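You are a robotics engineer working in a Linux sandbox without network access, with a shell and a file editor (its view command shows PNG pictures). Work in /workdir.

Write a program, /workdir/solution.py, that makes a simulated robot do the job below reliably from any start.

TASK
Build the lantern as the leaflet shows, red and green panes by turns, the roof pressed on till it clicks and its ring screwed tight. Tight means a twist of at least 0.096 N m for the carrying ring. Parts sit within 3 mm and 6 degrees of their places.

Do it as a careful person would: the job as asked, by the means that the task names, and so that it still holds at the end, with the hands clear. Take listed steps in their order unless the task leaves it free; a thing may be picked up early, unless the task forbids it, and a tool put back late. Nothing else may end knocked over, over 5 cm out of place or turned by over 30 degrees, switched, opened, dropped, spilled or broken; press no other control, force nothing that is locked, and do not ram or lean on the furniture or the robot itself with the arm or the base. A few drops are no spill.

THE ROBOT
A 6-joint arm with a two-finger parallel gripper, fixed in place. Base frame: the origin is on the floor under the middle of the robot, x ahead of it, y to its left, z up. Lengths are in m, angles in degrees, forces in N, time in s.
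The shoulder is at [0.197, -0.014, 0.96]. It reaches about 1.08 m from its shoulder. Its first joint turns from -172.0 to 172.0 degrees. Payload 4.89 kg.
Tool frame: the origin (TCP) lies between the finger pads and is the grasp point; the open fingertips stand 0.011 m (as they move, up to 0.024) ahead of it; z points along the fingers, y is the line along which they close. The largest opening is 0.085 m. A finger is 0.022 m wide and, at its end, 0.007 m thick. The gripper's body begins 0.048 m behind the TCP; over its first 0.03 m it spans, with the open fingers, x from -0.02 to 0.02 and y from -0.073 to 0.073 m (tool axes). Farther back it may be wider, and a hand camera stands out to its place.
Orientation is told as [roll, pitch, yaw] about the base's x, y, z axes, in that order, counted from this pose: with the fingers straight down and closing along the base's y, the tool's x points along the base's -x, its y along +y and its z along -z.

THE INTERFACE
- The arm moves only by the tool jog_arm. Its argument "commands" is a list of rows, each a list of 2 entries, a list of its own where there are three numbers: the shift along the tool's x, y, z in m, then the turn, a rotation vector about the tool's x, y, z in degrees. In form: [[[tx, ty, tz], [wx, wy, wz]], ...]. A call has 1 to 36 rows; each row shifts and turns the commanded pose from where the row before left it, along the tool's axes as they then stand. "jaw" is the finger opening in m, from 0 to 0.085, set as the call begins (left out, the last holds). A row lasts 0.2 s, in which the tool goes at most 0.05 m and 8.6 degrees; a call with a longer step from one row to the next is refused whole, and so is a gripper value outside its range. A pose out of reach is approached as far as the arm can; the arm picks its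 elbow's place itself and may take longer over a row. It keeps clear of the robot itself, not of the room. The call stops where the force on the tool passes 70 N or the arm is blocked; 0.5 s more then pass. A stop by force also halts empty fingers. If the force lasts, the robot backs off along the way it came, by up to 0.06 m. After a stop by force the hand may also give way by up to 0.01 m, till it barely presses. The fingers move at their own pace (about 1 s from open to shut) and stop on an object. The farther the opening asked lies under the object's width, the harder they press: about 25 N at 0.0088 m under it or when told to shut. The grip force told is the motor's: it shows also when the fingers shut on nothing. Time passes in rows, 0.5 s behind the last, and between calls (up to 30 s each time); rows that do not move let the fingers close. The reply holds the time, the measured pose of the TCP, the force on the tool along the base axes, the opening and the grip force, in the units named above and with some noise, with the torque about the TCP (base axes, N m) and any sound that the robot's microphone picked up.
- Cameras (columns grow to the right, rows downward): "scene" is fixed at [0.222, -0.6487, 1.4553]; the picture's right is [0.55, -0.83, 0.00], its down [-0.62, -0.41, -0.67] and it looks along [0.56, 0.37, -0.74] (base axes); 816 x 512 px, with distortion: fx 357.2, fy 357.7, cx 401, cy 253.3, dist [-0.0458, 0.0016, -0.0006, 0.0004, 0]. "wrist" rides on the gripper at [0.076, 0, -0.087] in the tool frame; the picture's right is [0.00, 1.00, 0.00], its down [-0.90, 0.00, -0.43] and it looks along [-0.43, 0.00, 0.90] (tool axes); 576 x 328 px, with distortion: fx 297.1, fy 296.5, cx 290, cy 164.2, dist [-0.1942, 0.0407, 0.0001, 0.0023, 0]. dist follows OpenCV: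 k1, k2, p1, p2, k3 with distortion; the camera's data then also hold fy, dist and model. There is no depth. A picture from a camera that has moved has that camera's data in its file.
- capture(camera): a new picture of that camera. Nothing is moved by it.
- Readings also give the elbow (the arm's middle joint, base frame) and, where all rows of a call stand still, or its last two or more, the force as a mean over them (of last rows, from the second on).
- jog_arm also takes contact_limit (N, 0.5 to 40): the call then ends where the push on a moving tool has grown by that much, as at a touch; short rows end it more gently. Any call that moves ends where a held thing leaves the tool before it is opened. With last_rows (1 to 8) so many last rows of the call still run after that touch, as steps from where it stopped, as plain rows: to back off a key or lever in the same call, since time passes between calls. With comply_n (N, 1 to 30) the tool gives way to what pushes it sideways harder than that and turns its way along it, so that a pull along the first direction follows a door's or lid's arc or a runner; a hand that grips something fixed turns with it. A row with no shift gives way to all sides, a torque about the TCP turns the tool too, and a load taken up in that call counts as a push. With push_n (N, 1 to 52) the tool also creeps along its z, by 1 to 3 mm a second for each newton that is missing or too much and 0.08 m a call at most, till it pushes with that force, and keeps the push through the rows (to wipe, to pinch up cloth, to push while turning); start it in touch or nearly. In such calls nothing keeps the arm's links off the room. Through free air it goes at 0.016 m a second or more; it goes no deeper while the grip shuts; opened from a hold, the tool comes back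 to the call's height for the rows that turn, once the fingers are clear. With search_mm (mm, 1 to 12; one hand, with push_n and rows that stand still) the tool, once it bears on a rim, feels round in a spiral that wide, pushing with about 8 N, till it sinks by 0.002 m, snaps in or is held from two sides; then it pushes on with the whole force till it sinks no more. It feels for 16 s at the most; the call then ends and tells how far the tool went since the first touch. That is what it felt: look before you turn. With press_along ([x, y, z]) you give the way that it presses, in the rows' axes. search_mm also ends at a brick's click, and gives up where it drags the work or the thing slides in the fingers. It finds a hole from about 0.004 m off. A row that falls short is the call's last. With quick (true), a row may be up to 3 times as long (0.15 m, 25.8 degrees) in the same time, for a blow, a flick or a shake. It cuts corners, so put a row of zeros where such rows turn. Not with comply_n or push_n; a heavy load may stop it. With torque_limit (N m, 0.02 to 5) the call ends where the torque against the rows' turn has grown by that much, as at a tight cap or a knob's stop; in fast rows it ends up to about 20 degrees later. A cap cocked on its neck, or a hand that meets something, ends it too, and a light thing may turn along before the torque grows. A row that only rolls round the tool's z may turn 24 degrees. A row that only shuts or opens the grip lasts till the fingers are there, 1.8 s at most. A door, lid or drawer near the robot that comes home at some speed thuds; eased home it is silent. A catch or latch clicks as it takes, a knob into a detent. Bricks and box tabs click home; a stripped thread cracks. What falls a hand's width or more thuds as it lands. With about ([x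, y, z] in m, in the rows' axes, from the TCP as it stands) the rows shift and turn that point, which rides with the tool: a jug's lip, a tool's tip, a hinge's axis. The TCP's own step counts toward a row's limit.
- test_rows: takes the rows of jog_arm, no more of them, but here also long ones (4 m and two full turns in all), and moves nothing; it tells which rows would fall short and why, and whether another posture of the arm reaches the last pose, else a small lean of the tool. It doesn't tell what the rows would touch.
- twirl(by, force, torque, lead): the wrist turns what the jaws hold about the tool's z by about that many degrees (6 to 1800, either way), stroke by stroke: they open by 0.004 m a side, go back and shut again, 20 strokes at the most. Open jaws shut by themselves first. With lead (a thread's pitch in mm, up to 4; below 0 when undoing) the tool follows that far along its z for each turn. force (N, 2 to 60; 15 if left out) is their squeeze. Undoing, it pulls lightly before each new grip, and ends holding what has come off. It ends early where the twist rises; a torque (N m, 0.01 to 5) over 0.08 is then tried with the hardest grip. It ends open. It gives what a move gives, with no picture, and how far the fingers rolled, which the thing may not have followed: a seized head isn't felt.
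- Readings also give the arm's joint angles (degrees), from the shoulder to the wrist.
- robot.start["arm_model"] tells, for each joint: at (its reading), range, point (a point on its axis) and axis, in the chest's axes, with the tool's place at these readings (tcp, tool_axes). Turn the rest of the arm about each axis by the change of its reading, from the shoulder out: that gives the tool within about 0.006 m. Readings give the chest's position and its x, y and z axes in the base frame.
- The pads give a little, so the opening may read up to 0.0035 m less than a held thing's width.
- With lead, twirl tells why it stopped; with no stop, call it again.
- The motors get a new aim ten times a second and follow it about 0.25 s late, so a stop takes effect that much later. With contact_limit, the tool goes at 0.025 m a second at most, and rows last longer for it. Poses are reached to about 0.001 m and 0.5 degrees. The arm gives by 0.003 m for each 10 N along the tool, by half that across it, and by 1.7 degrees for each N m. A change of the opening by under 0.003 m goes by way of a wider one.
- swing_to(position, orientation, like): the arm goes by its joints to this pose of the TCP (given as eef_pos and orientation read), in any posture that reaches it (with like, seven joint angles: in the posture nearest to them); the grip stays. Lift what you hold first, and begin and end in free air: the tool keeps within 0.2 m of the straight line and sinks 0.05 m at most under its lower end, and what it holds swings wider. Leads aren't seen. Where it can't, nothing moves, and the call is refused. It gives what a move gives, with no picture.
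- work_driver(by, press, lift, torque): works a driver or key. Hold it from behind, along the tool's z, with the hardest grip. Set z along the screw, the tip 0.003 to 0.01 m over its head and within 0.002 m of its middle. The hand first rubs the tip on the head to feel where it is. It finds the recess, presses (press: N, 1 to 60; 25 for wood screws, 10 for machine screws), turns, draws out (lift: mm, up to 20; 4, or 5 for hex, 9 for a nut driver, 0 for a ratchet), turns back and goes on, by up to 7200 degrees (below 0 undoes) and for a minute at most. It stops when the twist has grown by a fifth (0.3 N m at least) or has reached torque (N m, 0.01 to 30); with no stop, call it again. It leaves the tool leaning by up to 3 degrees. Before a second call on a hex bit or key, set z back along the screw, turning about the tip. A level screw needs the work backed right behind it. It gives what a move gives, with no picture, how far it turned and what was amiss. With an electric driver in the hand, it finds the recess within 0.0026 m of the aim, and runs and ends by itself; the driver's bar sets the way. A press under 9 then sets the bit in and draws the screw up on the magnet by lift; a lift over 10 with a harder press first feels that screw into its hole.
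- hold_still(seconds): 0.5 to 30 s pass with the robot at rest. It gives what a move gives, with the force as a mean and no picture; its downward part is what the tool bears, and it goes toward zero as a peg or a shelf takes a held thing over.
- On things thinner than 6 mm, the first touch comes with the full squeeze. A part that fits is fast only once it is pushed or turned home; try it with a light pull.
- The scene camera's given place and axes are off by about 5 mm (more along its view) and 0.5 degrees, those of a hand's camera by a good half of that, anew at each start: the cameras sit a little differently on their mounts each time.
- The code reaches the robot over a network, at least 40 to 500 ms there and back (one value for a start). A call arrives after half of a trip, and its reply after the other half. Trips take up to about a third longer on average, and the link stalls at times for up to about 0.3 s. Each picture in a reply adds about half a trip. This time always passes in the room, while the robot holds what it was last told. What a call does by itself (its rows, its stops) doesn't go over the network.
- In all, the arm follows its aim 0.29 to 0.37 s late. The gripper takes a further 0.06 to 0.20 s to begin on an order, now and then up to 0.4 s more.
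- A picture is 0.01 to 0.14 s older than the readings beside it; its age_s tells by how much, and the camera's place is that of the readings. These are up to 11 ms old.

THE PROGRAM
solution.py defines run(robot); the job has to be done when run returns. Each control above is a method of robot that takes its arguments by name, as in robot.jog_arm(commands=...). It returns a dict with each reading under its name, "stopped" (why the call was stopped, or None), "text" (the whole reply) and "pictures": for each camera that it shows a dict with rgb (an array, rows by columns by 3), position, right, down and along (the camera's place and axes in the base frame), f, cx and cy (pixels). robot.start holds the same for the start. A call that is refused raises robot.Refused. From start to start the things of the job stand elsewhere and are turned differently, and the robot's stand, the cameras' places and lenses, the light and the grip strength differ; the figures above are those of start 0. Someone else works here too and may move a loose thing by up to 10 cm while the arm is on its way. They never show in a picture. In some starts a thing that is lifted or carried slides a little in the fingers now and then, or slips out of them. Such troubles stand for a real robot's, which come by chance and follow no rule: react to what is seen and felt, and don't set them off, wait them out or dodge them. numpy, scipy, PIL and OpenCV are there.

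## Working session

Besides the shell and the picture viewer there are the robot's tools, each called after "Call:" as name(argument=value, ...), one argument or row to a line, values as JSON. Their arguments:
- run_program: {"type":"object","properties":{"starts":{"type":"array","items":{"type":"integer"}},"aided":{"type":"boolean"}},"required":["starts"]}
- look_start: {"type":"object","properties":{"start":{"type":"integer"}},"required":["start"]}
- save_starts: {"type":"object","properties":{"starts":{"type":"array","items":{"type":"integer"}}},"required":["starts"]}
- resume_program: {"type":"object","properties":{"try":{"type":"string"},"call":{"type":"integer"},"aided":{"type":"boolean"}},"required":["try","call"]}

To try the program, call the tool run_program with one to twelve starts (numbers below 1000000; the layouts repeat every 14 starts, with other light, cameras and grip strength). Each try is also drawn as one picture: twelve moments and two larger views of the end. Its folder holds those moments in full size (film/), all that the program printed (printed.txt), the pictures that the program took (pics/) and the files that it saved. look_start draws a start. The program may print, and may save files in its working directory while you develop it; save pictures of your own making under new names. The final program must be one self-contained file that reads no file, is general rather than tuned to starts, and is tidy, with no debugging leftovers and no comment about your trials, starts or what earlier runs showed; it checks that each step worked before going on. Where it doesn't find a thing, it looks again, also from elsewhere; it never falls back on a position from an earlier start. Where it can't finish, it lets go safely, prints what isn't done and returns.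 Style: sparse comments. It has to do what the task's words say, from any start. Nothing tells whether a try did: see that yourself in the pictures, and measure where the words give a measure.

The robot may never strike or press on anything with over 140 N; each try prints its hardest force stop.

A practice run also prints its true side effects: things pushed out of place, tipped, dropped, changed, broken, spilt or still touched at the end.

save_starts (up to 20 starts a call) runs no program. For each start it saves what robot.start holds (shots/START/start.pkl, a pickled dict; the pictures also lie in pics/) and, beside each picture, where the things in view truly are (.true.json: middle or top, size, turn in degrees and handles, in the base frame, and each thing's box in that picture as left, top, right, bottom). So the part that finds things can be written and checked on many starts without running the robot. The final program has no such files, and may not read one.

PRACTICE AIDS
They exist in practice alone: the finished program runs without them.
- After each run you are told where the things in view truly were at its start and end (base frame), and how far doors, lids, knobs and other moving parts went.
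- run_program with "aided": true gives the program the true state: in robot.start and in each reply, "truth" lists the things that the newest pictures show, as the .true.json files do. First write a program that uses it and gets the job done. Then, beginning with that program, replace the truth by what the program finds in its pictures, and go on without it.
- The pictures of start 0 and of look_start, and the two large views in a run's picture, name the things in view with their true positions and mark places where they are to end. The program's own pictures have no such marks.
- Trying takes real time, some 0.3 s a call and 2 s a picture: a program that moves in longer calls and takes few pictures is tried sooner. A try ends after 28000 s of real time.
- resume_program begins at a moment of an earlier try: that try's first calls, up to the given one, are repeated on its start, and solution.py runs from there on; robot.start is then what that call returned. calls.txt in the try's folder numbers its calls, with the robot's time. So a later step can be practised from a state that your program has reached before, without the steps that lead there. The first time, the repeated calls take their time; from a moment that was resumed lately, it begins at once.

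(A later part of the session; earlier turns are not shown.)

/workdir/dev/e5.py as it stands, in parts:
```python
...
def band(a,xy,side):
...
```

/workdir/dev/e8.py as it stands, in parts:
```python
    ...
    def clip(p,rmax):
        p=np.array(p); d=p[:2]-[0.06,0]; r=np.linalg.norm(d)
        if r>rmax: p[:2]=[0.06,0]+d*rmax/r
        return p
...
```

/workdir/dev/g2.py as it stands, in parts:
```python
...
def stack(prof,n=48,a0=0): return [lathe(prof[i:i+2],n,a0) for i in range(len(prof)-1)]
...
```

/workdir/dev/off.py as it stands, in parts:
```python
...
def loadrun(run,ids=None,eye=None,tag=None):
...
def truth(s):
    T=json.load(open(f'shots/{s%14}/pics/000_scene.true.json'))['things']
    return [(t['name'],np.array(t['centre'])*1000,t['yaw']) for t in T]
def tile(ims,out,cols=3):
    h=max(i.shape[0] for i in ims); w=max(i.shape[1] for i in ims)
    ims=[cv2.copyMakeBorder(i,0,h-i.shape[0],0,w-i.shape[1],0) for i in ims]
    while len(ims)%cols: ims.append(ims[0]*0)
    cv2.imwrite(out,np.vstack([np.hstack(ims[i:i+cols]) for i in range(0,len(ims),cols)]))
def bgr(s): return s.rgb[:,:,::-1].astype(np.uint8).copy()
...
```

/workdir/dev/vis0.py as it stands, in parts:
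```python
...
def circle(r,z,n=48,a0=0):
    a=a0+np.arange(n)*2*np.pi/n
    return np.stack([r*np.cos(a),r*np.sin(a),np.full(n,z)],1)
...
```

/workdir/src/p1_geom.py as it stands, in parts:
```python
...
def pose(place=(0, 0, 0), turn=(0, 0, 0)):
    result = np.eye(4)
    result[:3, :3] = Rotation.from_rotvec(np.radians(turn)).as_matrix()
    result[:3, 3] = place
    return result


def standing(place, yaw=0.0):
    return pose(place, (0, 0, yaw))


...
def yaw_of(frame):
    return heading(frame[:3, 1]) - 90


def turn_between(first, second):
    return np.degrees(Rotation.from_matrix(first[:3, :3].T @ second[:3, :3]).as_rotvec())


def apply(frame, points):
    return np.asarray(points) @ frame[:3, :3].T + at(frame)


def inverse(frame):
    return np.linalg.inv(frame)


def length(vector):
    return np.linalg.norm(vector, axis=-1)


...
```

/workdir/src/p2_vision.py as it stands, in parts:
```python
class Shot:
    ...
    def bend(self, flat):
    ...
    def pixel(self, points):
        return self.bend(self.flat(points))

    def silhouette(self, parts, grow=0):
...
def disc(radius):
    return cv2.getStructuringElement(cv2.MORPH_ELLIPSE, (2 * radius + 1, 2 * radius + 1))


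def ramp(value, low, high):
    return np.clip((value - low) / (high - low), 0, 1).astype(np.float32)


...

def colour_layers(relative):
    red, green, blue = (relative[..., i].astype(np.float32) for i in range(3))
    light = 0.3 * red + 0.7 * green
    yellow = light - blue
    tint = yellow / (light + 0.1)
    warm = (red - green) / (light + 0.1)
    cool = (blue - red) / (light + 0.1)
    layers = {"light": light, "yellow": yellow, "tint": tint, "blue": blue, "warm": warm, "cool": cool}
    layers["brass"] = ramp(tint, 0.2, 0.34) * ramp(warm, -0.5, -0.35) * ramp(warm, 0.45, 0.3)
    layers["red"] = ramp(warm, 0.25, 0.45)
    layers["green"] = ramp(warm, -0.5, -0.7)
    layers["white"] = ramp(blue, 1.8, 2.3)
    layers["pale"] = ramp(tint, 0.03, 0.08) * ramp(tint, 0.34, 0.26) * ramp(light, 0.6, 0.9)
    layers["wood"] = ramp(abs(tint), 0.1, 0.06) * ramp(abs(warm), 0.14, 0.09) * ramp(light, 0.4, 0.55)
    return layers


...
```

View /workdir/v/a.png

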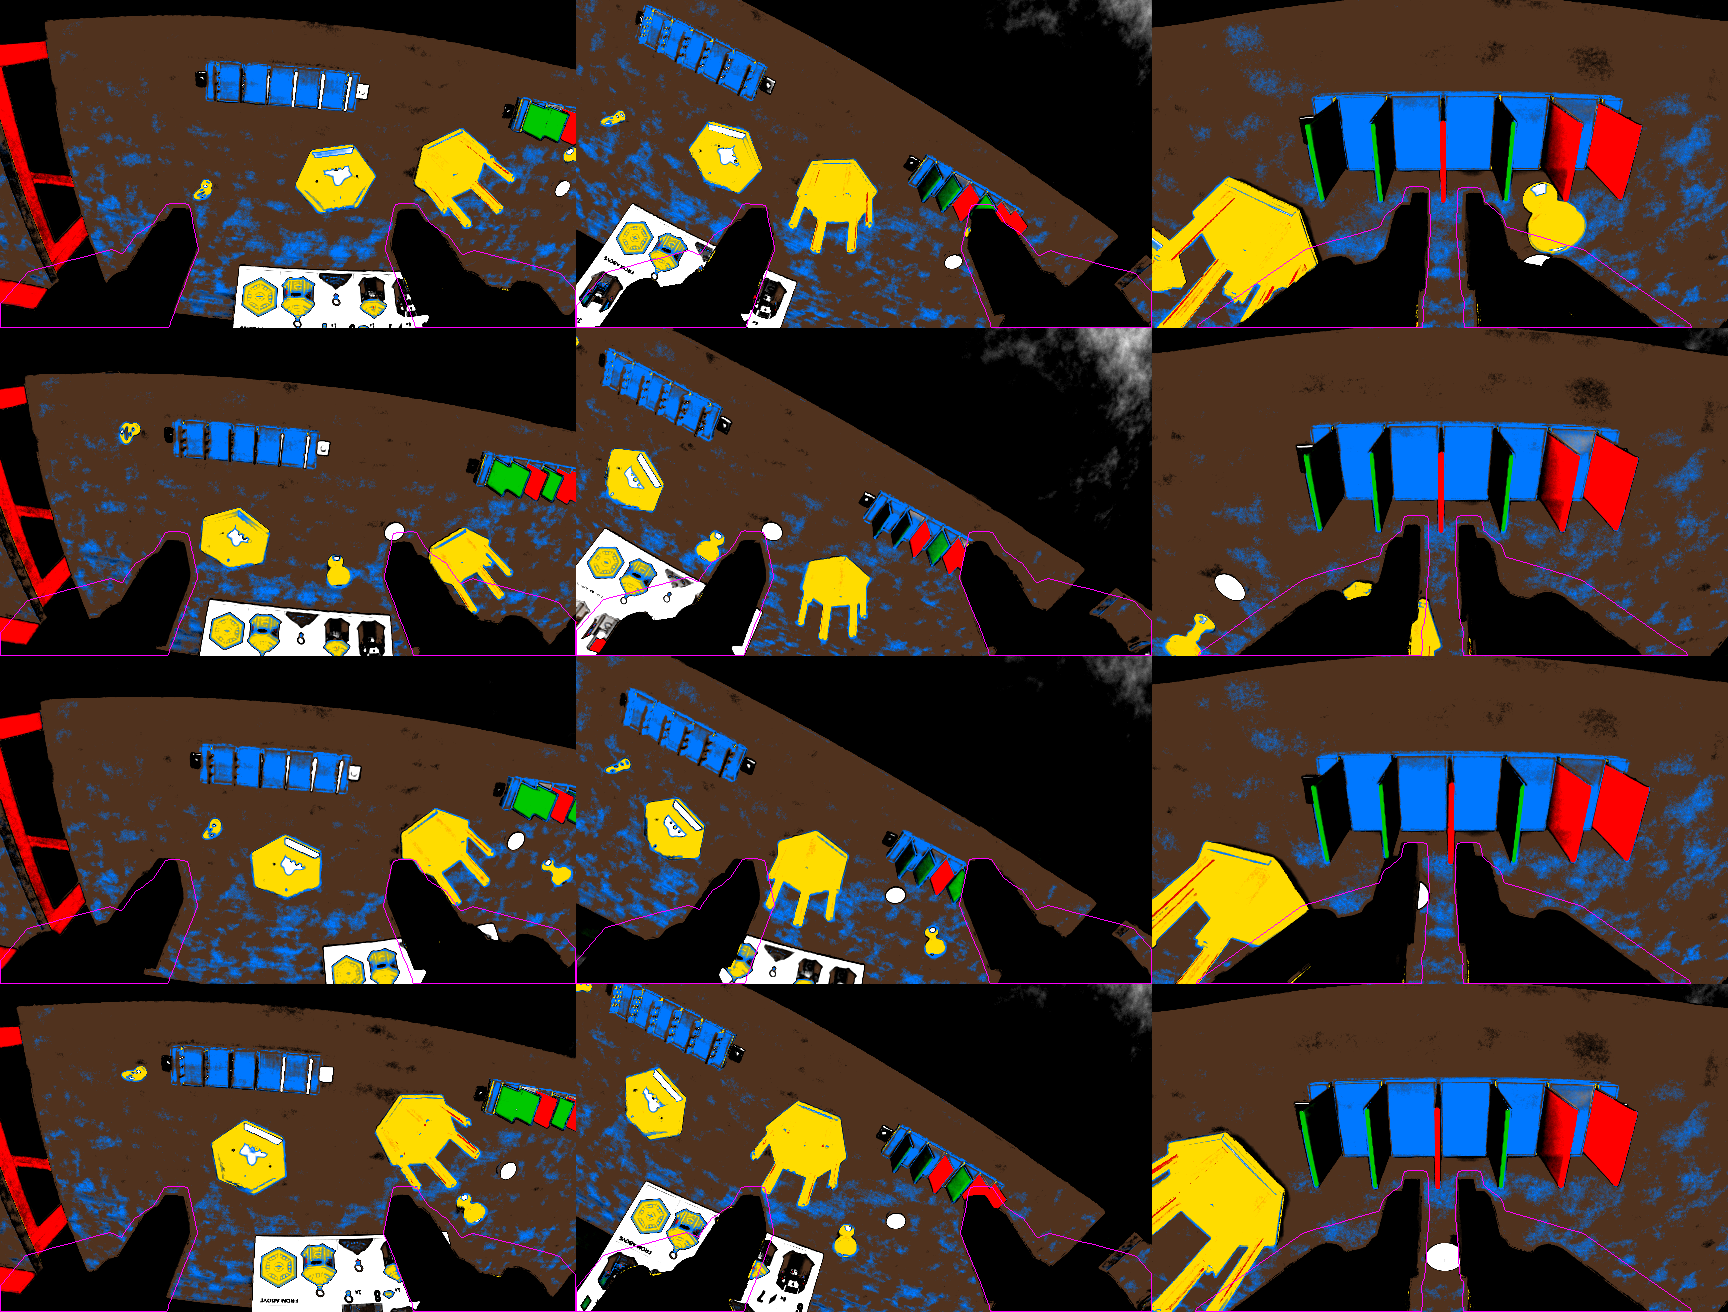

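View /workdir/v/b.png

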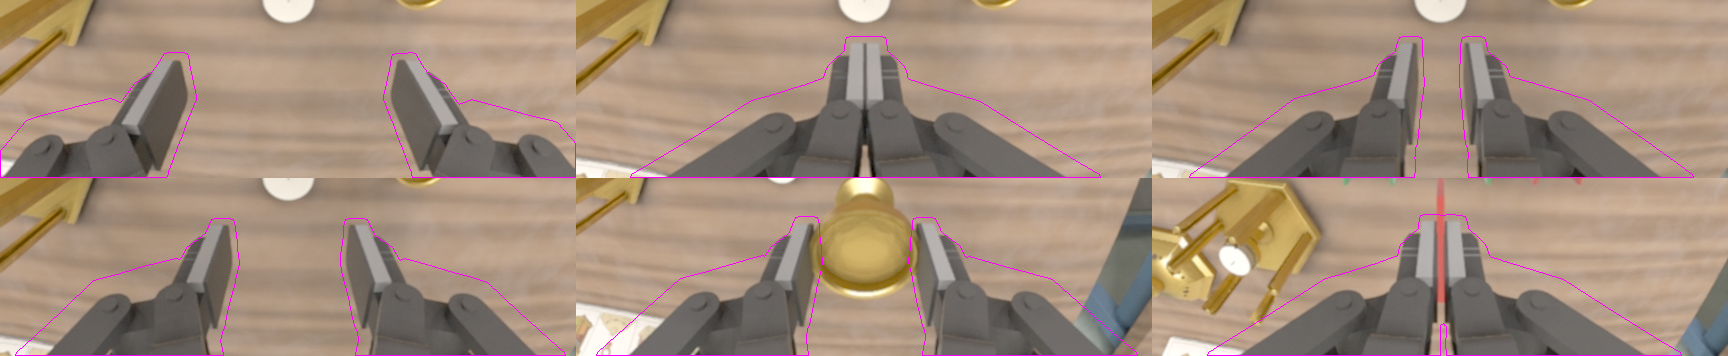

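```bash
cd /workdir; python3 - <<'E'
s=open('src/p2_vision.py').read()
s=s[:s.index('def colour_layers')]+'''def filled(mask):
    """The mask with its holes closed."""
    rims = cv2.findContours(mask.astype(np.uint8), cv2.RETR_EXTERNAL, cv2.CHAIN_APPROX_SIMPLE)[0]
    return cv2.drawContours(np.zeros(mask.shape, np.uint8), rims, -1, 1, -1)


def colour_layers(relative):
    red, green, blue = (relative[..., i].astype(np.float32) for i in range(3))
    light = 0.3 * red + 0.7 * green
    yellow = light - blue
    tint, warm = yellow / (light + 0.1), (red - green) / (light + 0.1)
    brass = ramp(tint, 0.2, 0.34) * ramp(warm, -0.5, -0.35) * ramp(warm, 0.5, 0.35)
    near_brass = filled(cv2.morphologyEx((brass > 0.5).astype(np.uint8), cv2.MORPH_CLOSE, disc(5)))
    layers = {"light": light, "yellow": yellow, "tint": tint, "blue": blue,
              "brass": np.maximum(brass, near_brass * ramp(light, 1.7, 2.0)),
              "red": ramp(warm, 0.25, 0.45) * ramp(tint, 0.55, 0.45),
              "green": ramp(warm, -0.5, -0.7),
              "grey": ramp((blue - red) / (light + 0.1), 0.12, 0.3),
              "white": ramp(blue, 1.9, 2.3) * ramp(tint, -0.1, -0.2),
              "pale": ramp(tint, 0.05, 0.1) * ramp(tint, 0.34, 0.26) * ramp(light, 0.6, 0.9),
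              "wood": ramp(abs(tint), 0.11, 0.07) * ramp(abs(warm), 0.15, 0.1) * ramp(light, 0.35, 0.5)}
    layers["rack"] = np.maximum(layers["pale"], np.maximum(layers["red"], layers["green"]))
    return layers


class Eye:
    """What all pictures share: the error of the camera's mount and the wood's colour."""

    def __init__(self):
        self.mount, self.wood = np.eye(4), None


def sample(image, pixels):
    pixels = np.atleast_2d(pixels).astype(np.float32)
    values = cv2.remap(image, np.atleast_2d(pixels[..., 0]), np.atleast_2d(pixels[..., 1]), cv2.INTER_LINEAR)
    return values.reshape(pixels.shape[:-1] + image.shape[2:])


class Grid:
    """A level square seen from above; index [i, j] runs along x and y."""

    def __init__(self, centre, half, cell):
        self.cell, self.count = cell, 8 * int(np.ceil(half / cell / 4))
        self.corner = np.array(centre[:2], float) - cell * (self.count - 1) / 2

    def place(self, index):
        return self.corner + np.asarray(index) * self.cell

    def places(self):
        return self.place(np.moveaxis(np.indices((self.count, self.count)), 0, -1))

    def read(self, image, places):
        return sample(image.astype(np.float32), ((np.asarray(places)[..., :2] - self.corner) / self.cell)[..., ::-1])

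    def warp(self, shot, image, z):
        nodes = self.place(np.moveaxis(np.indices((self.count // 8,) * 2), 0, -1) * 8 + 3.5)
        pixels = shot.pixel(np.dstack([nodes, np.full(nodes.shape[:2], z)]))
        return sample(image, cv2.resize(pixels.astype(np.float32), None, fx=8, fy=8))

    def views(self, shots, masks, z):
        """Each mask, and where it is valid, laid onto the plane z."""
        laid = np.array([self.warp(s, np.dstack([m * s.seen, s.seen]), z) for s, m in zip(shots, masks)])
        return laid[..., 0], laid[..., 1]

    def share(self, shots, masks, z):
        """The share of the pictures in which each cell falls into the mask."""
        hits, seen = self.views(shots, masks, z)
        return (hits.sum(0) + 0.05) / (seen.sum(0) + 0.15)


def table_height(grid, shots):
    """The height at which the wood's grain agrees between the pictures."""
    grains = [(cv2.GaussianBlur(s["light"], (0, 0), 2) - cv2.GaussianBlur(s["light"], (0, 0), 8))
              * cv2.erode(s["wood"], disc(6)) for s in shots]

    def agreement(z):
        laid = grid.views(shots, grains, z)[0]
        return (laid.sum(0) ** 2).sum() / (laid ** 2).sum()

    rough = max(np.arange(600.0, 901.0, 15.0), key=agreement)
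    return max(rough + np.arange(-9.0, 10.0, 3.0), key=agreement)


def probes(parts, count=260):
    """Points spread through a shape."""
    random = np.random.default_rng(0)
    sizes = np.array([length(np.ptp(part, axis=0)) for part in parts])
    points = []
    for part, size in zip(parts, sizes):
        a, b = part[random.integers(len(part), size=(2, int(np.ceil(count * size / sizes.sum()))))]
        points.append(a + (b - a) * random.random((len(a), 1)))
    return np.vstack(points)


def search(grid, shots, masks, points, z, yaws, allowed):
    """Where, and turned how, the points fall best into the masks of all pictures."""
    level = np.round(points[:, 2] / 5).astype(int)
    pad = int(length(points[:, :2]).max() / grid.cell) + 2
    planes = {k: np.pad(grid.share(shots, masks, z + 5 * k), pad) for k in set(level)}
    best = (-1.0, None)
    for yaw in yaws:
        shifts = np.round(apply(standing((0, 0, 0), yaw), points)[:, :2] / grid.cell).astype(int) + pad
        score = sum(planes[k][i:i + grid.count, j:j + grid.count] for k, (i, j) in zip(level, shifts))
        score = cv2.GaussianBlur(score / len(points), (0, 0), 0.8) * allowed
        index = np.unravel_index(score.argmax(), score.shape)
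        if score[index] > best[0]:
            best = (float(score[index]), standing([*grid.place(index), z], yaw))
    return best


def outline(shot, parts, blockers=(), gap=3.0):
    """Points on the visible rim of the parts, with the rim's outward direction in the picture."""
    hulls, rim = [], []
    for number, part in enumerate(list(parts) + list(blockers)):
        flat = shot.flat(part) * 300
        order = cv2.convexHull(flat.astype(np.float32), returnPoints=False)[:, 0]
        corner = flat[order]
        side = np.roll(corner, -1, 0) - corner
        size = length(side) + 1e-9
        normal = np.c_[side[:, 1], -side[:, 0]] / size[:, None]
        hulls.append((normal, (normal * corner).sum(1) + (2 if number >= len(parts) else 0)))
        if number < len(parts) and size.sum() < 5000:
            run = np.r_[0, np.cumsum(size)]
            along = np.arange(gap / 2, run[-1], gap)
            k = np.searchsorted(run, along) - 1
            u = ((along - run[k]) / size[k])[:, None]
            rim.append(np.c_[part[order[k]] * (1 - u) + part[np.roll(order, -1)[k]] * u, normal[k]])
    rim = np.vstack(rim + [np.zeros((0, 5))])
    flat = shot.flat(rim[:, :3]) * 300
    keep = length(flat) < 400
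    for step in (0.3, 3.0):
        for normal, offset in hulls:
            keep &= ((flat + rim[:, 3:] * step) @ normal.T - offset).max(1) > 0
    flat, rim = flat[keep] / 300, rim[keep]
    pixels = shot.bend(flat)
    tangent = shot.bend(flat + np.c_[-rim[:, 4], rim[:, 3]] * 1e-3) - pixels
    normal = np.c_[tangent[:, 1], -tangent[:, 0]] / length(tangent)[:, None]
    keep = sample(shot.seen, pixels + 4 * normal) > 0.99 if len(rim) else []
    return rim[keep, :3], pixels[keep], normal[keep]


def find_edges(shot, pixels, normal, colour, reach):
    """For each rim point, how far outward the colour really ends (nan where that isn't seen)."""
    steps = np.arange(-reach - 3, reach + 3.01, 0.5)
    line = pixels[:, None] + normal[:, None] * steps[:, None]
    beside = np.c_[-normal[:, 1], normal[:, 0]][:, None]
    strength = shot[{"brass": "yellow", "white": "blue", "pale": "light"}[colour]]
    value = sum(sample(strength, line + beside * k) for k in (-1, 0, 1)) / 3
    drop = value[:, 4:-8] - value[:, 8:-4]
    if colour == "brass":
        tint = sample(shot["tint"], line)
        fits = (tint[:, 2:-10] > 0.25) & (tint[:, 11:-1] < 0.2) & (sample(shot["light"], line)[:, 11:-1] > 0.3)
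    else:
        fits = sample(shot[colour], line)[:, 1:-11] > 0.5
    fits[:, 1:-1] &= (drop[:, 1:-1] >= drop[:, 2:]) & (drop[:, 1:-1] > drop[:, :-2])
    fits[:, [0, -1]] = False
    score = np.where(fits & (drop > 0.1), np.minimum(drop, 0.3) / (1 + (steps[6:-6] / reach) ** 2), 0)
    rows, k = np.arange(len(score)), np.clip(score.argmax(1), 1, drop.shape[1] - 2)
    before, peak, after = drop[rows, k - 1], drop[rows, k], drop[rows, k + 1]
    offset = steps[6:-6][k] + 0.25 * (before - after) / np.minimum(before - 2 * peak + after, -1e-6)
    return np.where(score[rows, k] > 0, offset, np.nan)


def refine(shots, shape, frame, spread, colour="brass", reaches=(8, 5, 3, 2, 2),
           pivot=None, blockers=(), calibrate=False):
    """Fits a shape's rim to the pictures. spread: how far it may shift and turn about the pivot's axes.

    Returns the pose and, for each picture, the share of the rim that was found where it should be.
    """
    eye, pivot = shots[0].eye, frame if pivot is None else pivot
    spread = np.r_[spread, np.array([3, 3, 3, 0.4, 0.4, 0.4]) * calibrate].astype(float)
    free, state = np.flatnonzero(spread), np.zeros(12)
    mount = eye.mount

    def placed(values):
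        eye.mount = mount @ pose(values[6:9], values[9:])
        return pivot @ pose(values[:3], values[3:6]) @ inverse(pivot) @ frame

    for reach in reaches:
        now, marks, support = placed(state), [], []
        for shot in shots:
            points, pixels, normal = outline(shot, [apply(now, part) for part in shape],
                                             [apply(now, part) for part in blockers])
            offset = find_edges(shot, pixels, normal, colour, reach) if len(points) else np.zeros(0)
            good = np.isfinite(offset)
            support.append((abs(offset[good]) < 1).sum() / max(len(points), 20))
            marks.append((shot, apply(inverse(now), points[good]), normal[good],
                          (pixels[good] * normal[good]).sum(1) + offset[good]))

        def misfit(values):
            moved = placed(values)
            return np.concatenate([(s.pixel(apply(moved, p)) * n).sum(1) - e for s, p, n, e in marks])

        error = misfit(state)
        slope = np.stack([(misfit(state + np.eye(12)[i] * 0.01) - error) / 0.01 for i in free], 1)
        step, stiffness = np.zeros(len(free)), spread[free] ** -2
        for _ in range(6):
            weight = 1 / (1 + ((error + slope @ step) / (0.2 * reach)) ** 2)
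            step = np.linalg.solve(slope.T @ (slope * weight[:, None]) + np.diag(stiffness),
                                   -slope.T @ (weight * error) - stiffness * state[free])
        state[free] += step
    return placed(state), np.array(support)
'''
open('src/p2_vision.py','w').write(s)
E
cat >> dev/off.py <<'E'
def draw(shot,frames,sc=1.5,im=None):
    im=cv2.resize(bgr(shot),None,fx=sc,fy=sc,interpolation=cv2.INTER_CUBIC) if im is None else im
    for shape,F in frames:
        if isinstance(shape,str): shape=SHAPES[shape]
        for p in (outline(shot,[apply(F,q) for q in shape],gap=2)[1]+.5)*sc-.5: cv2.circle(im,tuple(np.round(p).astype(int)),0,(255,255,0),-1)
    return im
def ps(F): return '%7.2f %7.2f %7.2f yaw %6.2f'%(*at(F),yaw_of(F))
def hs(eye): return np.r_[at(eye.mount),turn_between(np.eye(4),eye.mount)]
E
cat > dev/t4.py <<'E'
exec(open('/workdir/dev/off.py').read())
ims=[]
for st in (1,2,3,6,7,10):
    A=loadrun(f'011_start{st}'); S=A[:4]; t0=time.time(); T={n:(c,y) for n,c,y in truth(st)}
    g=Grid((720,-380),600,3); z=table_height(Grid((720,-380),600,5),S); print('start',st,'z',z,round(time.time()-t0,2))
    ok=length(g.places()-(60,0))<1120
    M=[s['brass'].copy() for s in S]; F={}
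    for n in ('base','roof','cup','ring','tea'):
        t0=time.time()
        sc,f=search(g,S,M if n!='tea' else [s['white'] for s in S],probes(SHAPES[n]),z,np.arange(0,PERIOD.get(n,1),PERIOD.get(n,6)/6),ok); t1=time.time()
        f2,sup=refine(S,SHAPES[n],f,(10,10,10*(n=='base'),0,0,20*(n in PERIOD)),'white' if n=='tea' else 'brass',calibrate=n=='base'); z=at(f2)[2]
        k=[v for m,v in T.items() if n in m]
        print(n,round(sc,2),ps(f),'|',ps(f2),sup,'truth',k[0] if k else '',round(t1-t0,2),round(time.time()-t1,2))
        F[n]=f2; M=[m*(1-s.silhouette([apply(f2,p) for p in SHAPES[n]],4)) for s,m in zip(S,M)]
    print(hs(S[0].eye))
    C=[s for s in A if 'cal' in s.tag]
    if C:
        S[0].eye.mount=np.eye(4); t0=time.time()
        f,sup=refine(C,SHAPES['base'],F['base'],(10,10,10,0,0,20),calibrate=True,reaches=(12,8,5,3,2,2)); print('CAL',ps(f),sup,hs(S[0].eye),round(time.time()-t0,2))
        for s in C: print('   ',ps(refine([s],SHAPES['base'],f,(3,3,0,0,0,3),reaches=(3,2))[0]))
    ims+=[draw(s,F.items(),1.1) for s in S[1:3]]
tile(ims,'v/a.png')
E
python3 dev/t4.py
```

```text
start 1 z 726.0 0.2
base 0.87  838.50 -270.50  726.00 yaw  50.00 |  839.52 -272.82  735.86 yaw  47.37 [0.   0.94 0.94 0.92] truth (array([ 838., -272.,  795.]), -133.0) 0.33 0.11
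roof 0.87  718.50 -456.50  735.86 yaw  30.00 |  723.21 -456.53  735.86 yaw  28.38 [0.86 0.85 0.72 1.  ] truth (array([ 722., -455.,  777.]), 28.0) 0.26 0.03
cup 0.85  844.50 -774.50  735.86 yaw   0.00 |  841.78 -790.67  735.86 yaw   0.00 [0.   0.09 0.09 0.  ] truth (array([1008.,  -34.,  765.]), 44.0) 0.14 0.02
ring 0.79  919.50 -717.50  735.86 yaw  30.00 |  910.75 -726.32  735.86 yaw  32.49 [0.   0.24 0.   0.  ] truth  0.18 0.06
tea 0.95  829.50 -696.50  735.86 yaw   0.00 |  824.46 -704.09  735.86 yaw   0.00 [0.25 0.6  0.4  0.  ] truth (array([1064.,  -84.,  748.]), -134.0) 0.02 0.01
[ 0.28  0.17  1.03 -0.05 -0.39 -0.21]
CAL  837.77 -272.53  739.84 yaw  47.42 [0.87 0.93 0.96 0.87 0.7 ] [-1.63  0.69 -2.34  0.06 -0.2  -0.1 ] 0.25
     837.71 -272.51  739.84 yaw  47.50
     837.72 -272.65  739.84 yaw  47.57
     837.72 -272.42  739.84 yaw  47.44
     837.65 -272.60  739.84 yaw  47.28
     837.74 -272.40  739.84 yaw  47.32
start 2 z 738.0 0.17
base 0.81  985.50 -315.50  738.00 yaw   0.00 |  992.49 -315.01  734.93 yaw  -4.08 [0.   0.97 0.97 0.96] truth (array([ 990., -310.,  795.]), 56.0) 0.34 0.11
roof 0.86  658.50 -639.50  734.93 yaw  40.00 |  660.02 -645.15  734.93 yaw  37.31 [0.88 0.75 0.78 0.  ] truth (array([ 660., -639.,  777.]), 98.0) 0.26 0.03
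cup 0.87  832.50 -525.50  734.93 yaw   0.00 |  831.66 -523.24  734.93 yaw   0.00 [0.78 0.72 0.65 0.  ] truth (array([ 830., -519.,  765.]), 117.0) 0.12 0.02
ring 0.89  808.50 -831.50  734.93 yaw -210.00 |  798.79 -841.88  734.93 yaw -198.39 [0.   0.1  0.05 0.  ] truth  0.18 0.06
tea 0.95  805.50 -762.50  734.93 yaw   0.00 |  803.80 -769.84  734.93 yaw   0.00 [0.   0.6  0.35 0.  ] truth (array([ 833., -386.,  748.]), -167.0) 0.02 0.01
[-1.81  0.99  0.13  0.04  0.39 -0.05]
start 3 z 753.0 0.15
base 0.75  853.50 -318.50  753.00 yaw   0.00 |  865.09 -320.11  741.41 yaw   1.83 [0.72 0.97 0.97 0.95] truth (array([ 867., -318.,  795.]), 122.0) 0.25 0.11
roof 0.83  724.50 -564.50  741.41 yaw   0.00 |  728.00 -569.09  741.41 yaw  -9.09 [0.82 0.59 0.76 0.  ] truth (array([ 729., -568.,  777.]), -129.0) 0.21 0.03
cup 0.8 1120.50 -123.50  741.41 yaw   0.00 | 1118.55 -124.28  741.41 yaw   0.00 [0.   0.69 0.74 0.  ] truth (array([1119., -122.,  765.]), 23.0) 0.11 0.02
ring 0.55  571.50 -603.50  741.41 yaw  90.00 |  574.45 -604.65  741.41 yaw  72.17 [0.77 0.82 0.67 0.  ] truth  0.16 0.06
tea 0.95 1009.50 -588.50  741.41 yaw   0.00 | 1010.17 -593.82  741.41 yaw   0.00 [0.4  0.25 0.   0.  ] truth (array([ 976., -178.,  748.]), 123.0) 0.02 0.01
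[ 0.19  4.64  1.22 -0.03  0.27  0.16]
CAL  866.48 -318.06  740.08 yaw   2.15 [0.9  0.95 0.97 0.93 0.73] [ 1.33  3.9   2.36 -0.04  0.42 -0.08] 0.24
     866.46 -317.97  740.08 yaw   2.27
     866.46 -318.05  740.08 yaw   2.15
     866.52 -318.10  740.08 yaw   2.14
     866.47 -318.02  740.08 yaw   2.12
     866.43 -318.18  740.08 yaw   2.04
start 6 z 738.0 0.16
base 0.84  760.50 -297.50  738.00 yaw  20.00 |  763.70 -299.20  736.88 yaw  21.60 [0.78 0.93 0.97 0.95] truth (array([ 763., -296.,  795.]), -38.0) 0.25 0.11
roof 0.86  613.50 -558.50  736.88 yaw   0.00 |  617.59 -562.57  736.88 yaw  -7.03 [0.74 0.77 0.91 0.  ] truth (array([ 618., -559.,  777.]), 113.0) 0.19 0.03
cup 0.88  982.50 -291.50  736.88 yaw   0.00 |  981.51 -291.91  736.88 yaw   0.00 [0.   0.68 0.68 0.7 ] truth (array([ 981., -288.,  765.]), -101.0) 0.13 0.02
ring 0.87  838.50 -693.50  736.88 yaw -240.00 |  839.20 -695.21  736.88 yaw -240.56 [0.16 0.   0.   0.  ] truth  0.17 0.06
tea 0.95 1015.50 -582.50  736.88 yaw   0.00 | 1004.98 -572.47  736.88 yaw   0.00 [0.3 0.1 0.  0. ] truth (array([ 967., -182.,  748.]), 154.0) 0.02 0.01
[ 0.52  1.02 -0.01  0.09 -0.07  0.07]
CAL  762.88 -295.92  740.50 yaw  21.76 [0.85 0.98 0.95 0.93 0.77] [ 1.11  0.72 -2.83  0.19  0.21 -0.01] 0.24
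     762.79 -295.76  740.50 yaw  21.81
     762.90 -295.85  740.50 yaw  21.75
     763.01 -295.92  740.50 yaw  21.81
     763.03 -295.99  740.50 yaw  21.72
     762.67 -296.06  740.50 yaw  21.71
start 7 z 753.0 0.16
base 0.75  754.50 -258.50  753.00 yaw  40.00 |  764.82 -262.15  740.25 yaw  41.03 [0.64 0.94 0.94 0.95] truth (array([ 764., -259.,  795.]), -139.0) 0.29 0.11
roof 0.84  721.50 -531.50  740.25 yaw  50.00 |  726.37 -534.39  740.25 yaw  46.95 [0.84 0.68 0.81 0.  ] truth (array([ 726., -530.,  777.]), 107.0) 0.19 0.03
cup 0.86  856.50 -714.50  740.25 yaw   0.00 |  865.98 -719.86  740.25 yaw   0.00 [0.   0.12 0.06 0.  ] truth (array([ 920., -240.,  765.]), -16.0) 0.1 0.02
ring 0.94  928.50 -246.50  740.25 yaw   0.00 |  933.18 -243.16  740.25 yaw   2.81 [0.   0.1  0.12 0.25] truth  0.16 0.06
tea 0.95  838.50 -648.50  740.25 yaw   0.00 |  841.90 -652.77  740.25 yaw   0.00 [0.3 0.3 0.4 0. ] truth (array([1018., -277.,  748.]), -19.0) 0.02 0.01
[ 1.84  3.72  0.58 -0.28  0.02  0.34]
CAL  763.15 -259.24  740.41 yaw  41.21 [0.91 0.91 0.88 0.84 0.74] [ 2.43  1.45  1.22 -0.25  0.15  0.21] 0.23
     763.12 -259.16  740.41 yaw  41.22
     763.13 -259.31  740.41 yaw  41.30
     763.20 -259.25  740.41 yaw  41.23
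     763.08 -259.23  740.41 yaw  41.08
     763.12 -259.39  740.41 yaw  41.21
start 10 z 756.0 0.15
base 0.75  613.50 -237.50  756.00 yaw  30.00 |  619.30 -236.25  742.38 yaw  27.06 [0.72 0.89 0.9  0.89] truth (array([ 618., -238.,  795.]), -33.0) 0.25 0.11
roof 0.86  598.50 -534.50  742.38 yaw  50.00 |  600.04 -536.14  742.38 yaw  47.24 [0.84 0.78 0.88 0.  ] truth (array([ 598., -537.,  777.]), 167.0) 0.2 0.03
cup 0.9  883.50 -180.50  742.38 yaw   0.00 |  884.17 -180.32  742.38 yaw   0.00 [0.   0.74 0.76 0.64] truth (array([ 883., -182.,  765.]), 113.0) 0.11 0.02
ring 0.84  772.50 -633.50  742.38 yaw -240.00 |  772.81 -638.92  742.38 yaw -246.76 [0.19 0.   0.   0.  ] truth  0.17 0.06
tea 0.97  853.50 -681.50  742.38 yaw   0.00 |  855.43 -673.71  742.38 yaw   0.00 [0.25 0.   0.45 0.  ] truth (array([802.,  14., 748.]), -141.0) 0.02 0.01
[ 1.01  0.62 -1.41 -0.39  0.27  0.32]
CAL  618.12 -237.44  739.99 yaw  26.83 [0.87 0.96 0.85 0.83 0.77] [-0.29 -0.44  0.65 -0.24  0.2   0.49] 0.25
     618.11 -237.33  739.99 yaw  26.85
     618.12 -237.53  739.99 yaw  26.89
     618.19 -237.41  739.99 yaw  26.84
     618.02 -237.50  739.99 yaw  26.76
     618.10 -237.55  739.99 yaw  26.81
```

```bash
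cd /workdir; cat >> src/p2_vision.py <<'E'


def paper_mask(shot):
    """The leaflet: a white patch far larger than a tea light, with its drawings."""
    mask = np.zeros(shot.seen.shape, np.uint8)
    white = ((shot["white"] * shot.seen) > 0.5).astype(np.uint8)
    for rim in cv2.findContours(white, cv2.RETR_EXTERNAL, cv2.CHAIN_APPROX_SIMPLE)[0]:
        if cv2.contourArea(cv2.convexHull(rim)) > 1500:
            cv2.fillConvexPoly(mask, cv2.convexHull(rim), 1)
    return cv2.dilate(mask, disc(3)).astype(np.float32)


def largest_patch(mask):
    count, labels, stats, _ = cv2.connectedComponentsWithStats(mask.astype(np.uint8))
    if count < 2:
        return np.zeros(mask.shape, np.uint8)
    return (labels == 1 + stats[1:, cv2.CC_STAT_AREA].argmax()).astype(np.uint8)


class Table:
    """The table's height, its top, and the strip that the leaflet takes up."""

    def __init__(self, shots):
        centre = np.mean([at(shot.tool) for shot in shots], axis=0)
        self.grid = Grid(centre, 620, 3)
        self.z = table_height(Grid(centre, 620, 5), shots)
        self.chart(shots)

    def chart(self, shots):
        wood = self.grid.views(shots, [np.maximum(s["wood"], s["pale"]) for s in shots], self.z)[0]
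        top = largest_patch(cv2.morphologyEx((wood.max(0) > 0.6).astype(np.uint8), cv2.MORPH_OPEN, disc(6)))
        self.leaflet = largest_patch(self.grid.share(shots, [paper_mask(s) for s in shots], self.z) > 0.7)
        self.room = cv2.distanceTransform(filled(top) & (1 - self.leaflet), cv2.DIST_L2, 5) * self.grid.cell

    def allows(self, places, margin=6):
        return self.grid.read(self.room, places) > margin

    def leaflet_rim(self):
        rims = cv2.findContours(self.leaflet, cv2.RETR_EXTERNAL, cv2.CHAIN_APPROX_NONE)[0]
        return self.grid.place(np.vstack(rims)[::6, 0, ::-1]) if rims else np.zeros((0, 2))
E
cat > dev/t4.py <<'E'
exec(open('/workdir/dev/off.py').read())
ims=[]
for st in (1,2,3,6,7,10):
    A=loadrun(f'011_start{st}'); S=A[:4]; t0=time.time(); T={n:(c,y) for n,c,y in truth(st)}
    tb=Table(S); g=tb.grid; z=tb.z
    ok=tb.allows(g.places())
    keep=[1-paper_mask(s) for s in S]; F={}
    for n in ('base','roof','cup','rack','rack','ring','tea'):
        t0=time.time(); lay={'tea':'white','rack':'rack'}.get(n,'brass')
        yaws=np.arange(0,PERIOD.get(n,1),{'rack':6,'ring':30}.get(n,10))
        sc,f=search(g,S,[s[lay]*k for s,k in zip(S,keep)],probes(SHAPES[n]),z,yaws,ok); t1=time.time()
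        f2,sup=refine(S,SHAPES[n],f,(10,10,10*(n=='base'),0,0,20*(n in PERIOD)),{'tea':'white','rack':'pale'}.get(n,'brass'),calibrate=n=='base'); z=at(f2)[2]
        if n=='base': tb.z=z; tb.chart(S); ok=tb.allows(g.places())
        k=[v for m,v in T.items() if n in m]
        if n=='rack': k=[np.mean([c for m,c,y in truth(st) if q in m],0) for q in('pane','band')]; k=[min(k,key=lambda c:length(c[:2]-at(f2)[:2]))]
        print(n,round(sc,2),ps(f),'|',ps(f2),sup,'truth',k[0] if k else '',round(t1-t0,2),round(time.time()-t1,2))
        F[n+('2' if n in F else '')]=f2; keep=[m*(1-s.silhouette([apply(f2,p) for p in SHAPES[n]],4)) for s,m in zip(S,keep)]
    im=np.dstack([tb.leaflet*255,np.minimum(tb.room*2,255),ok*80]).astype(np.uint8)
    for n,f in F.items(): cv2.putText(im,n,tuple(((at(f)[:2]-g.corner)/3)[::-1].astype(int)),0,.4,(255,255,255))
    ims.append(im)
    C=[s for s in A if 'cal' in s.tag]
    if C:
        f,sup=refine(C,SHAPES['base'],F['base'],(10,10,10,0,0,20),calibrate=True,reaches=(12,8,5,3,2,2))
        for s in A[-3:-1]:
            r=min((F['rack'],F['rack2']),key=lambda r:length(at(r)-at(s.tool))).copy(); r[2,3]=740
            r,sup=refine([s],SHAPES['rack'],r,(10,10,0,0,0,10),'pale'); print('   rack',ps(r),sup,(at(r)[0]-at(r)[1])/2**.5,(at(r)[0]+at(r)[1])/2**.5)
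            if st==3: cv2.imwrite(f'v/{s.tag[-4:]}.png',draw(s,[('rack',r)],2.5)[170:560])
tile(ims,'v/a.png')
a=cv2.imread('v/a.png'); b=np.vstack([cv2.imread('v/lass.png'),cv2.imread('v/band.png')]); tile([a,b],'v/a.png',1)
E
python3 dev/t4.py
```

```text
base 0.87  839.33 -272.48  726.00 yaw  50.00 |  839.49 -273.01  735.83 yaw  47.35 [0.   0.94 0.94 0.93] truth (array([ 838., -272.,  795.]), -133.0) 0.36 0.14
roof 0.87  719.33 -455.48  735.83 yaw  30.00 |  723.13 -456.71  735.83 yaw  28.36 [0.86 0.85 0.72 1.  ] truth (array([ 722., -455.,  777.]), 28.0) 0.27 0.03
cup 0.45 1007.33  -35.48  735.83 yaw   0.00 | 1009.67  -34.51  735.83 yaw   0.00 [0.   0.48 0.2  0.2 ] truth (array([1008.,  -34.,  765.]), 44.0) 0.15 0.02
rack 0.53  920.33  -35.48  735.83 yaw -222.00 |  910.66  -38.46  735.83 yaw -225.00 [0.   0.15 0.25 0.44] truth [912.17 -35.5  779.  ] 0.32 0.02
rack 0.42  536.33 -419.48  735.83 yaw -222.00 |  533.65 -415.43  735.83 yaw -225.09 [0.28 0.31 0.39 0.5 ] truth [ 530.33 -417.17  762.  ] 0.31 0.02
ring 0.63  578.33 -647.48  735.83 yaw  60.00 |  579.11 -648.06  735.83 yaw  65.91 [0.86 0.66 0.67 0.  ] truth  0.22 0.06
tea 0.73 1067.33  -83.48  735.83 yaw   0.00 | 1064.97  -83.83  735.83 yaw   0.00 [0.  1.  0.7 0. ] truth (array([1064.,  -84.,  748.]), -134.0) 0.02 0.01
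   rack  908.20  -38.80  740.00 yaw -225.05 [0.4] 669.6257867231147 614.7566991351296
   rack  533.33 -414.20  740.00 yaw -225.08 [0.41] 669.9987599712906 84.2381004825246
base 0.81  986.18 -317.27  738.00 yaw   0.00 |  992.53 -315.26  734.91 yaw  -4.10 [0.   0.96 0.97 0.96] truth (array([ 990., -310.,  795.]), 56.0) 0.37 0.13
roof 0.86  656.18 -641.27  734.91 yaw  40.00 |  659.93 -645.35  734.91 yaw  37.30 [0.88 0.75 0.78 0.  ] truth (array([ 660., -639.,  777.]), 98.0) 0.23 0.02
cup 0.87  833.18 -524.27  734.91 yaw   0.00 |  831.65 -523.57  734.91 yaw   0.00 [0.76 0.72 0.65 0.  ] truth (array([ 830., -519.,  765.]), 117.0) 0.11 0.02
rack 0.56  929.18 -116.27  734.91 yaw -222.00 |  912.72 -113.67  734.91 yaw -225.21 [0.   0.14 0.24 0.55] truth [ 912.17 -106.17  779.  ] 0.3 0.02
rack 0.41  533.18 -491.27  734.91 yaw -222.00 |  526.98 -495.64  734.91 yaw -225.31 [0.31 0.42 0.32 0.  ] truth [ 530.33 -487.83  762.  ] 0.3 0.02
ring 0.62  386.18 -623.27  734.91 yaw -240.00 |  384.97 -625.26  734.91 yaw -223.60 [0.96 0.75 0.   0.  ] truth  0.15 0.06
tea 0.75  836.18 -392.27  734.91 yaw   0.00 |  835.51 -391.00  734.91 yaw   0.00 [0.8 0.7 0.8 1. ] truth (array([ 833., -386.,  748.]), -167.0) 0.02 0.01
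base 0.75  853.80 -317.73  753.00 yaw   0.00 |  865.16 -320.01  741.39 yaw   1.84 [0.75 0.97 0.97 0.95] truth (array([ 867., -318.,  795.]), 122.0) 0.26 0.13
roof 0.83  721.80 -563.73  741.39 yaw   0.00 |  728.09 -569.01  741.39 yaw  -9.08 [0.81 0.59 0.76 0.  ] truth (array([ 729., -568.,  777.]), -129.0) 0.22 0.03
cup 0.58 1102.80 -128.73  741.39 yaw   0.00 | 1117.98 -124.23  741.39 yaw   0.00 [0.   0.71 0.76 0.  ] truth (array([1119., -122.,  765.]), 23.0) 0.12 0.02
rack 0.53  943.80  -71.73  741.39 yaw -222.00 |  944.61  -75.58  741.39 yaw -224.94 [0.   0.17 0.3  0.33] truth [947.5  -70.67 779.  ] 0.31 0.02
rack 0.42  568.80 -452.73  741.39 yaw -222.00 |  566.75 -451.09  741.39 yaw -225.32 [0.22 0.26 0.32 0.5 ] truth [ 565.67 -452.5   762.  ] 0.31 0.02
ring 0.56  571.80 -602.73  741.39 yaw  90.00 |  574.54 -604.62  741.39 yaw  72.18 [0.77 0.82 0.69 0.  ] truth  0.18 0.06
tea 0.76  976.80 -179.73  741.39 yaw   0.00 |  975.23 -179.73  741.39 yaw   0.00 [0.  1.  0.9 1. ] truth (array([ 976., -178.,  748.]), 123.0) 0.02 0.01
   rack  944.63  -74.30  740.00 yaw -224.92 [0.38] 720.4918372094432 615.4148043254265
   rack  562.52 -456.11  740.00 yaw -224.92 [0.44] 720.2768391104271 75.23990370880617
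base 0.83  760.95 -299.27  738.00 yaw  20.00 |  763.67 -299.34  736.87 yaw  21.59 [0.78 0.93 0.97 0.95] truth (array([ 763., -296.,  795.]), -38.0) 0.3 0.14
roof 0.86  613.95 -557.27  736.87 yaw   0.00 |  617.51 -562.69  736.87 yaw  -7.05 [0.74 0.77 0.91 0.  ] truth (array([ 618., -559.,  777.]), 113.0) 0.24 0.03
cup 0.88  982.95 -293.27  736.87 yaw   0.00 |  981.48 -292.11  736.87 yaw   0.00 [0.   0.68 0.68 0.7 ] truth (array([ 981., -288.,  765.]), -101.0) 0.13 0.02
rack 0.49  886.95  -74.27  736.87 yaw -222.00 |  876.05  -76.92  736.87 yaw -225.12 [0.   0.12 0.19 0.37] truth [876.83 -70.67 779.  ] 0.32 0.02
rack 0.36  385.95 -428.27  736.87 yaw  66.00 |  406.51 -422.04  736.87 yaw  54.45 [0.04 0.11 0.34 0.  ] truth [ 495.  -452.5  762. ] 0.31 0.02
ring 0.7  376.95 -593.27  736.87 yaw  30.00 |  377.80 -594.31  736.87 yaw  31.87 [0.9  0.82 0.   0.  ] truth  0.18 0.06
tea 0.72  967.95 -188.27  736.87 yaw   0.00 |  968.23 -185.66  736.87 yaw   0.00 [0.   1.   0.95 1.  ] truth (array([ 967., -182.,  748.]), 154.0) 0.02 0.01
   rack  874.00  -74.44  740.00 yaw -225.12 [0.41] 670.6507051318928 565.3710820405039
   rack  415.70 -414.38  740.00 yaw  46.17 [0.13] 586.9551182737966 0.9316075931110332
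base 0.75  755.40 -260.28  753.00 yaw  40.00 |  764.81 -262.31  740.27 yaw  41.02 [0.62 0.95 0.94 0.95] truth (array([ 764., -259.,  795.]), -139.0) 0.31 0.14
roof 0.84  722.40 -533.28  740.27 yaw  50.00 |  726.29 -534.56  740.27 yaw  46.91 [0.86 0.68 0.8  0.  ] truth (array([ 726., -530.,  777.]), 107.0) 0.22 0.03
cup 0.83  923.40 -245.28  740.27 yaw   0.00 |  921.31 -243.41  740.27 yaw   0.00 [0.   0.63 0.7  0.67] truth (array([ 920., -240.,  765.]), -16.0) 0.12 0.02
rack 0.56  920.40  -38.28  740.27 yaw -222.00 |  911.69  -41.14  740.27 yaw -225.18 [0.   0.2  0.28 0.52] truth [912.17 -35.5  779.  ] 0.3 0.02
rack 0.41  533.40 -419.28  740.27 yaw -222.00 |  533.38 -417.07  740.27 yaw -225.26 [0.28 0.27 0.41 0.55] truth [ 530.33 -417.17  762.  ] 0.3 0.02
ring 0.53  587.40 -656.28  740.27 yaw  60.00 |  587.36 -657.13  740.27 yaw  66.00 [0.84 0.65 0.66 0.  ] truth  0.17 0.06
tea 0.76 1022.40 -281.28  740.27 yaw   0.00 | 1020.51 -280.98  740.27 yaw   0.00 [0.   0.95 0.85 1.  ] truth (array([1018., -277.,  748.]), -19.0) 0.02 0.01
   rack  908.65  -39.20  740.00 yaw -225.10 [0.43] 670.2287241429357 614.7985767168535
   rack  534.23 -413.85  740.00 yaw -225.12 [0.38] 670.3885490913211 85.11998543490304
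base 0.47  539.00 -248.60  756.00 yaw  20.00 |  542.26 -252.32  763.63 yaw  22.55 [0.   0.1  0.02 0.02] truth (array([ 618., -238.,  795.]), -33.0) 0.31 0.13
roof 0.74  581.00 -518.60  763.63 yaw   0.00 |  585.66 -526.85  763.63 yaw -12.66 [0.25 0.36 0.15 0.  ] truth (array([ 598., -537.,  777.]), 167.0) 0.23 0.02
cup 0.8  872.00 -179.60  763.63 yaw   0.00 |  871.85 -181.30  763.63 yaw   0.00 [0.   0.1  0.29 0.07] truth (array([ 883., -182.,  765.]), 113.0) 0.12 0.02
rack 0.41  770.00 -116.60  763.63 yaw -222.00 |  759.75 -104.39  763.63 yaw -221.84 [0.   0.01 0.19 0.16] truth [ 770.67 -106.    779.  ] 0.31 0.02
rack 0.33  365.00 -419.60  763.63 yaw -186.00 |  369.80 -419.83  763.63 yaw -186.94 [0.01 0.04 0.   0.  ] truth [ 388.83 -487.83  762.  ] 0.31 0.01
ring 0.62  683.00 -251.60  763.63 yaw -240.00 |  680.53 -248.68  763.63 yaw -238.79 [0.   0.09 0.26 0.36] truth  0.18 0.06
tea 0.5  776.00    0.40  763.63 yaw   0.00 |  779.05   -3.44  763.63 yaw   0.00 [0.   0.78 0.08 0.  ] truth (array([802.,  14., 748.]), -141.0) 0.02 0.01
   rack  758.17 -112.44  740.00 yaw -224.56 [0.54] 615.6106392036567 456.60337823704447
   rack  372.67 -422.33  740.00 yaw -187.60 [0.01] 562.14991106602 -35.11301978239349
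```

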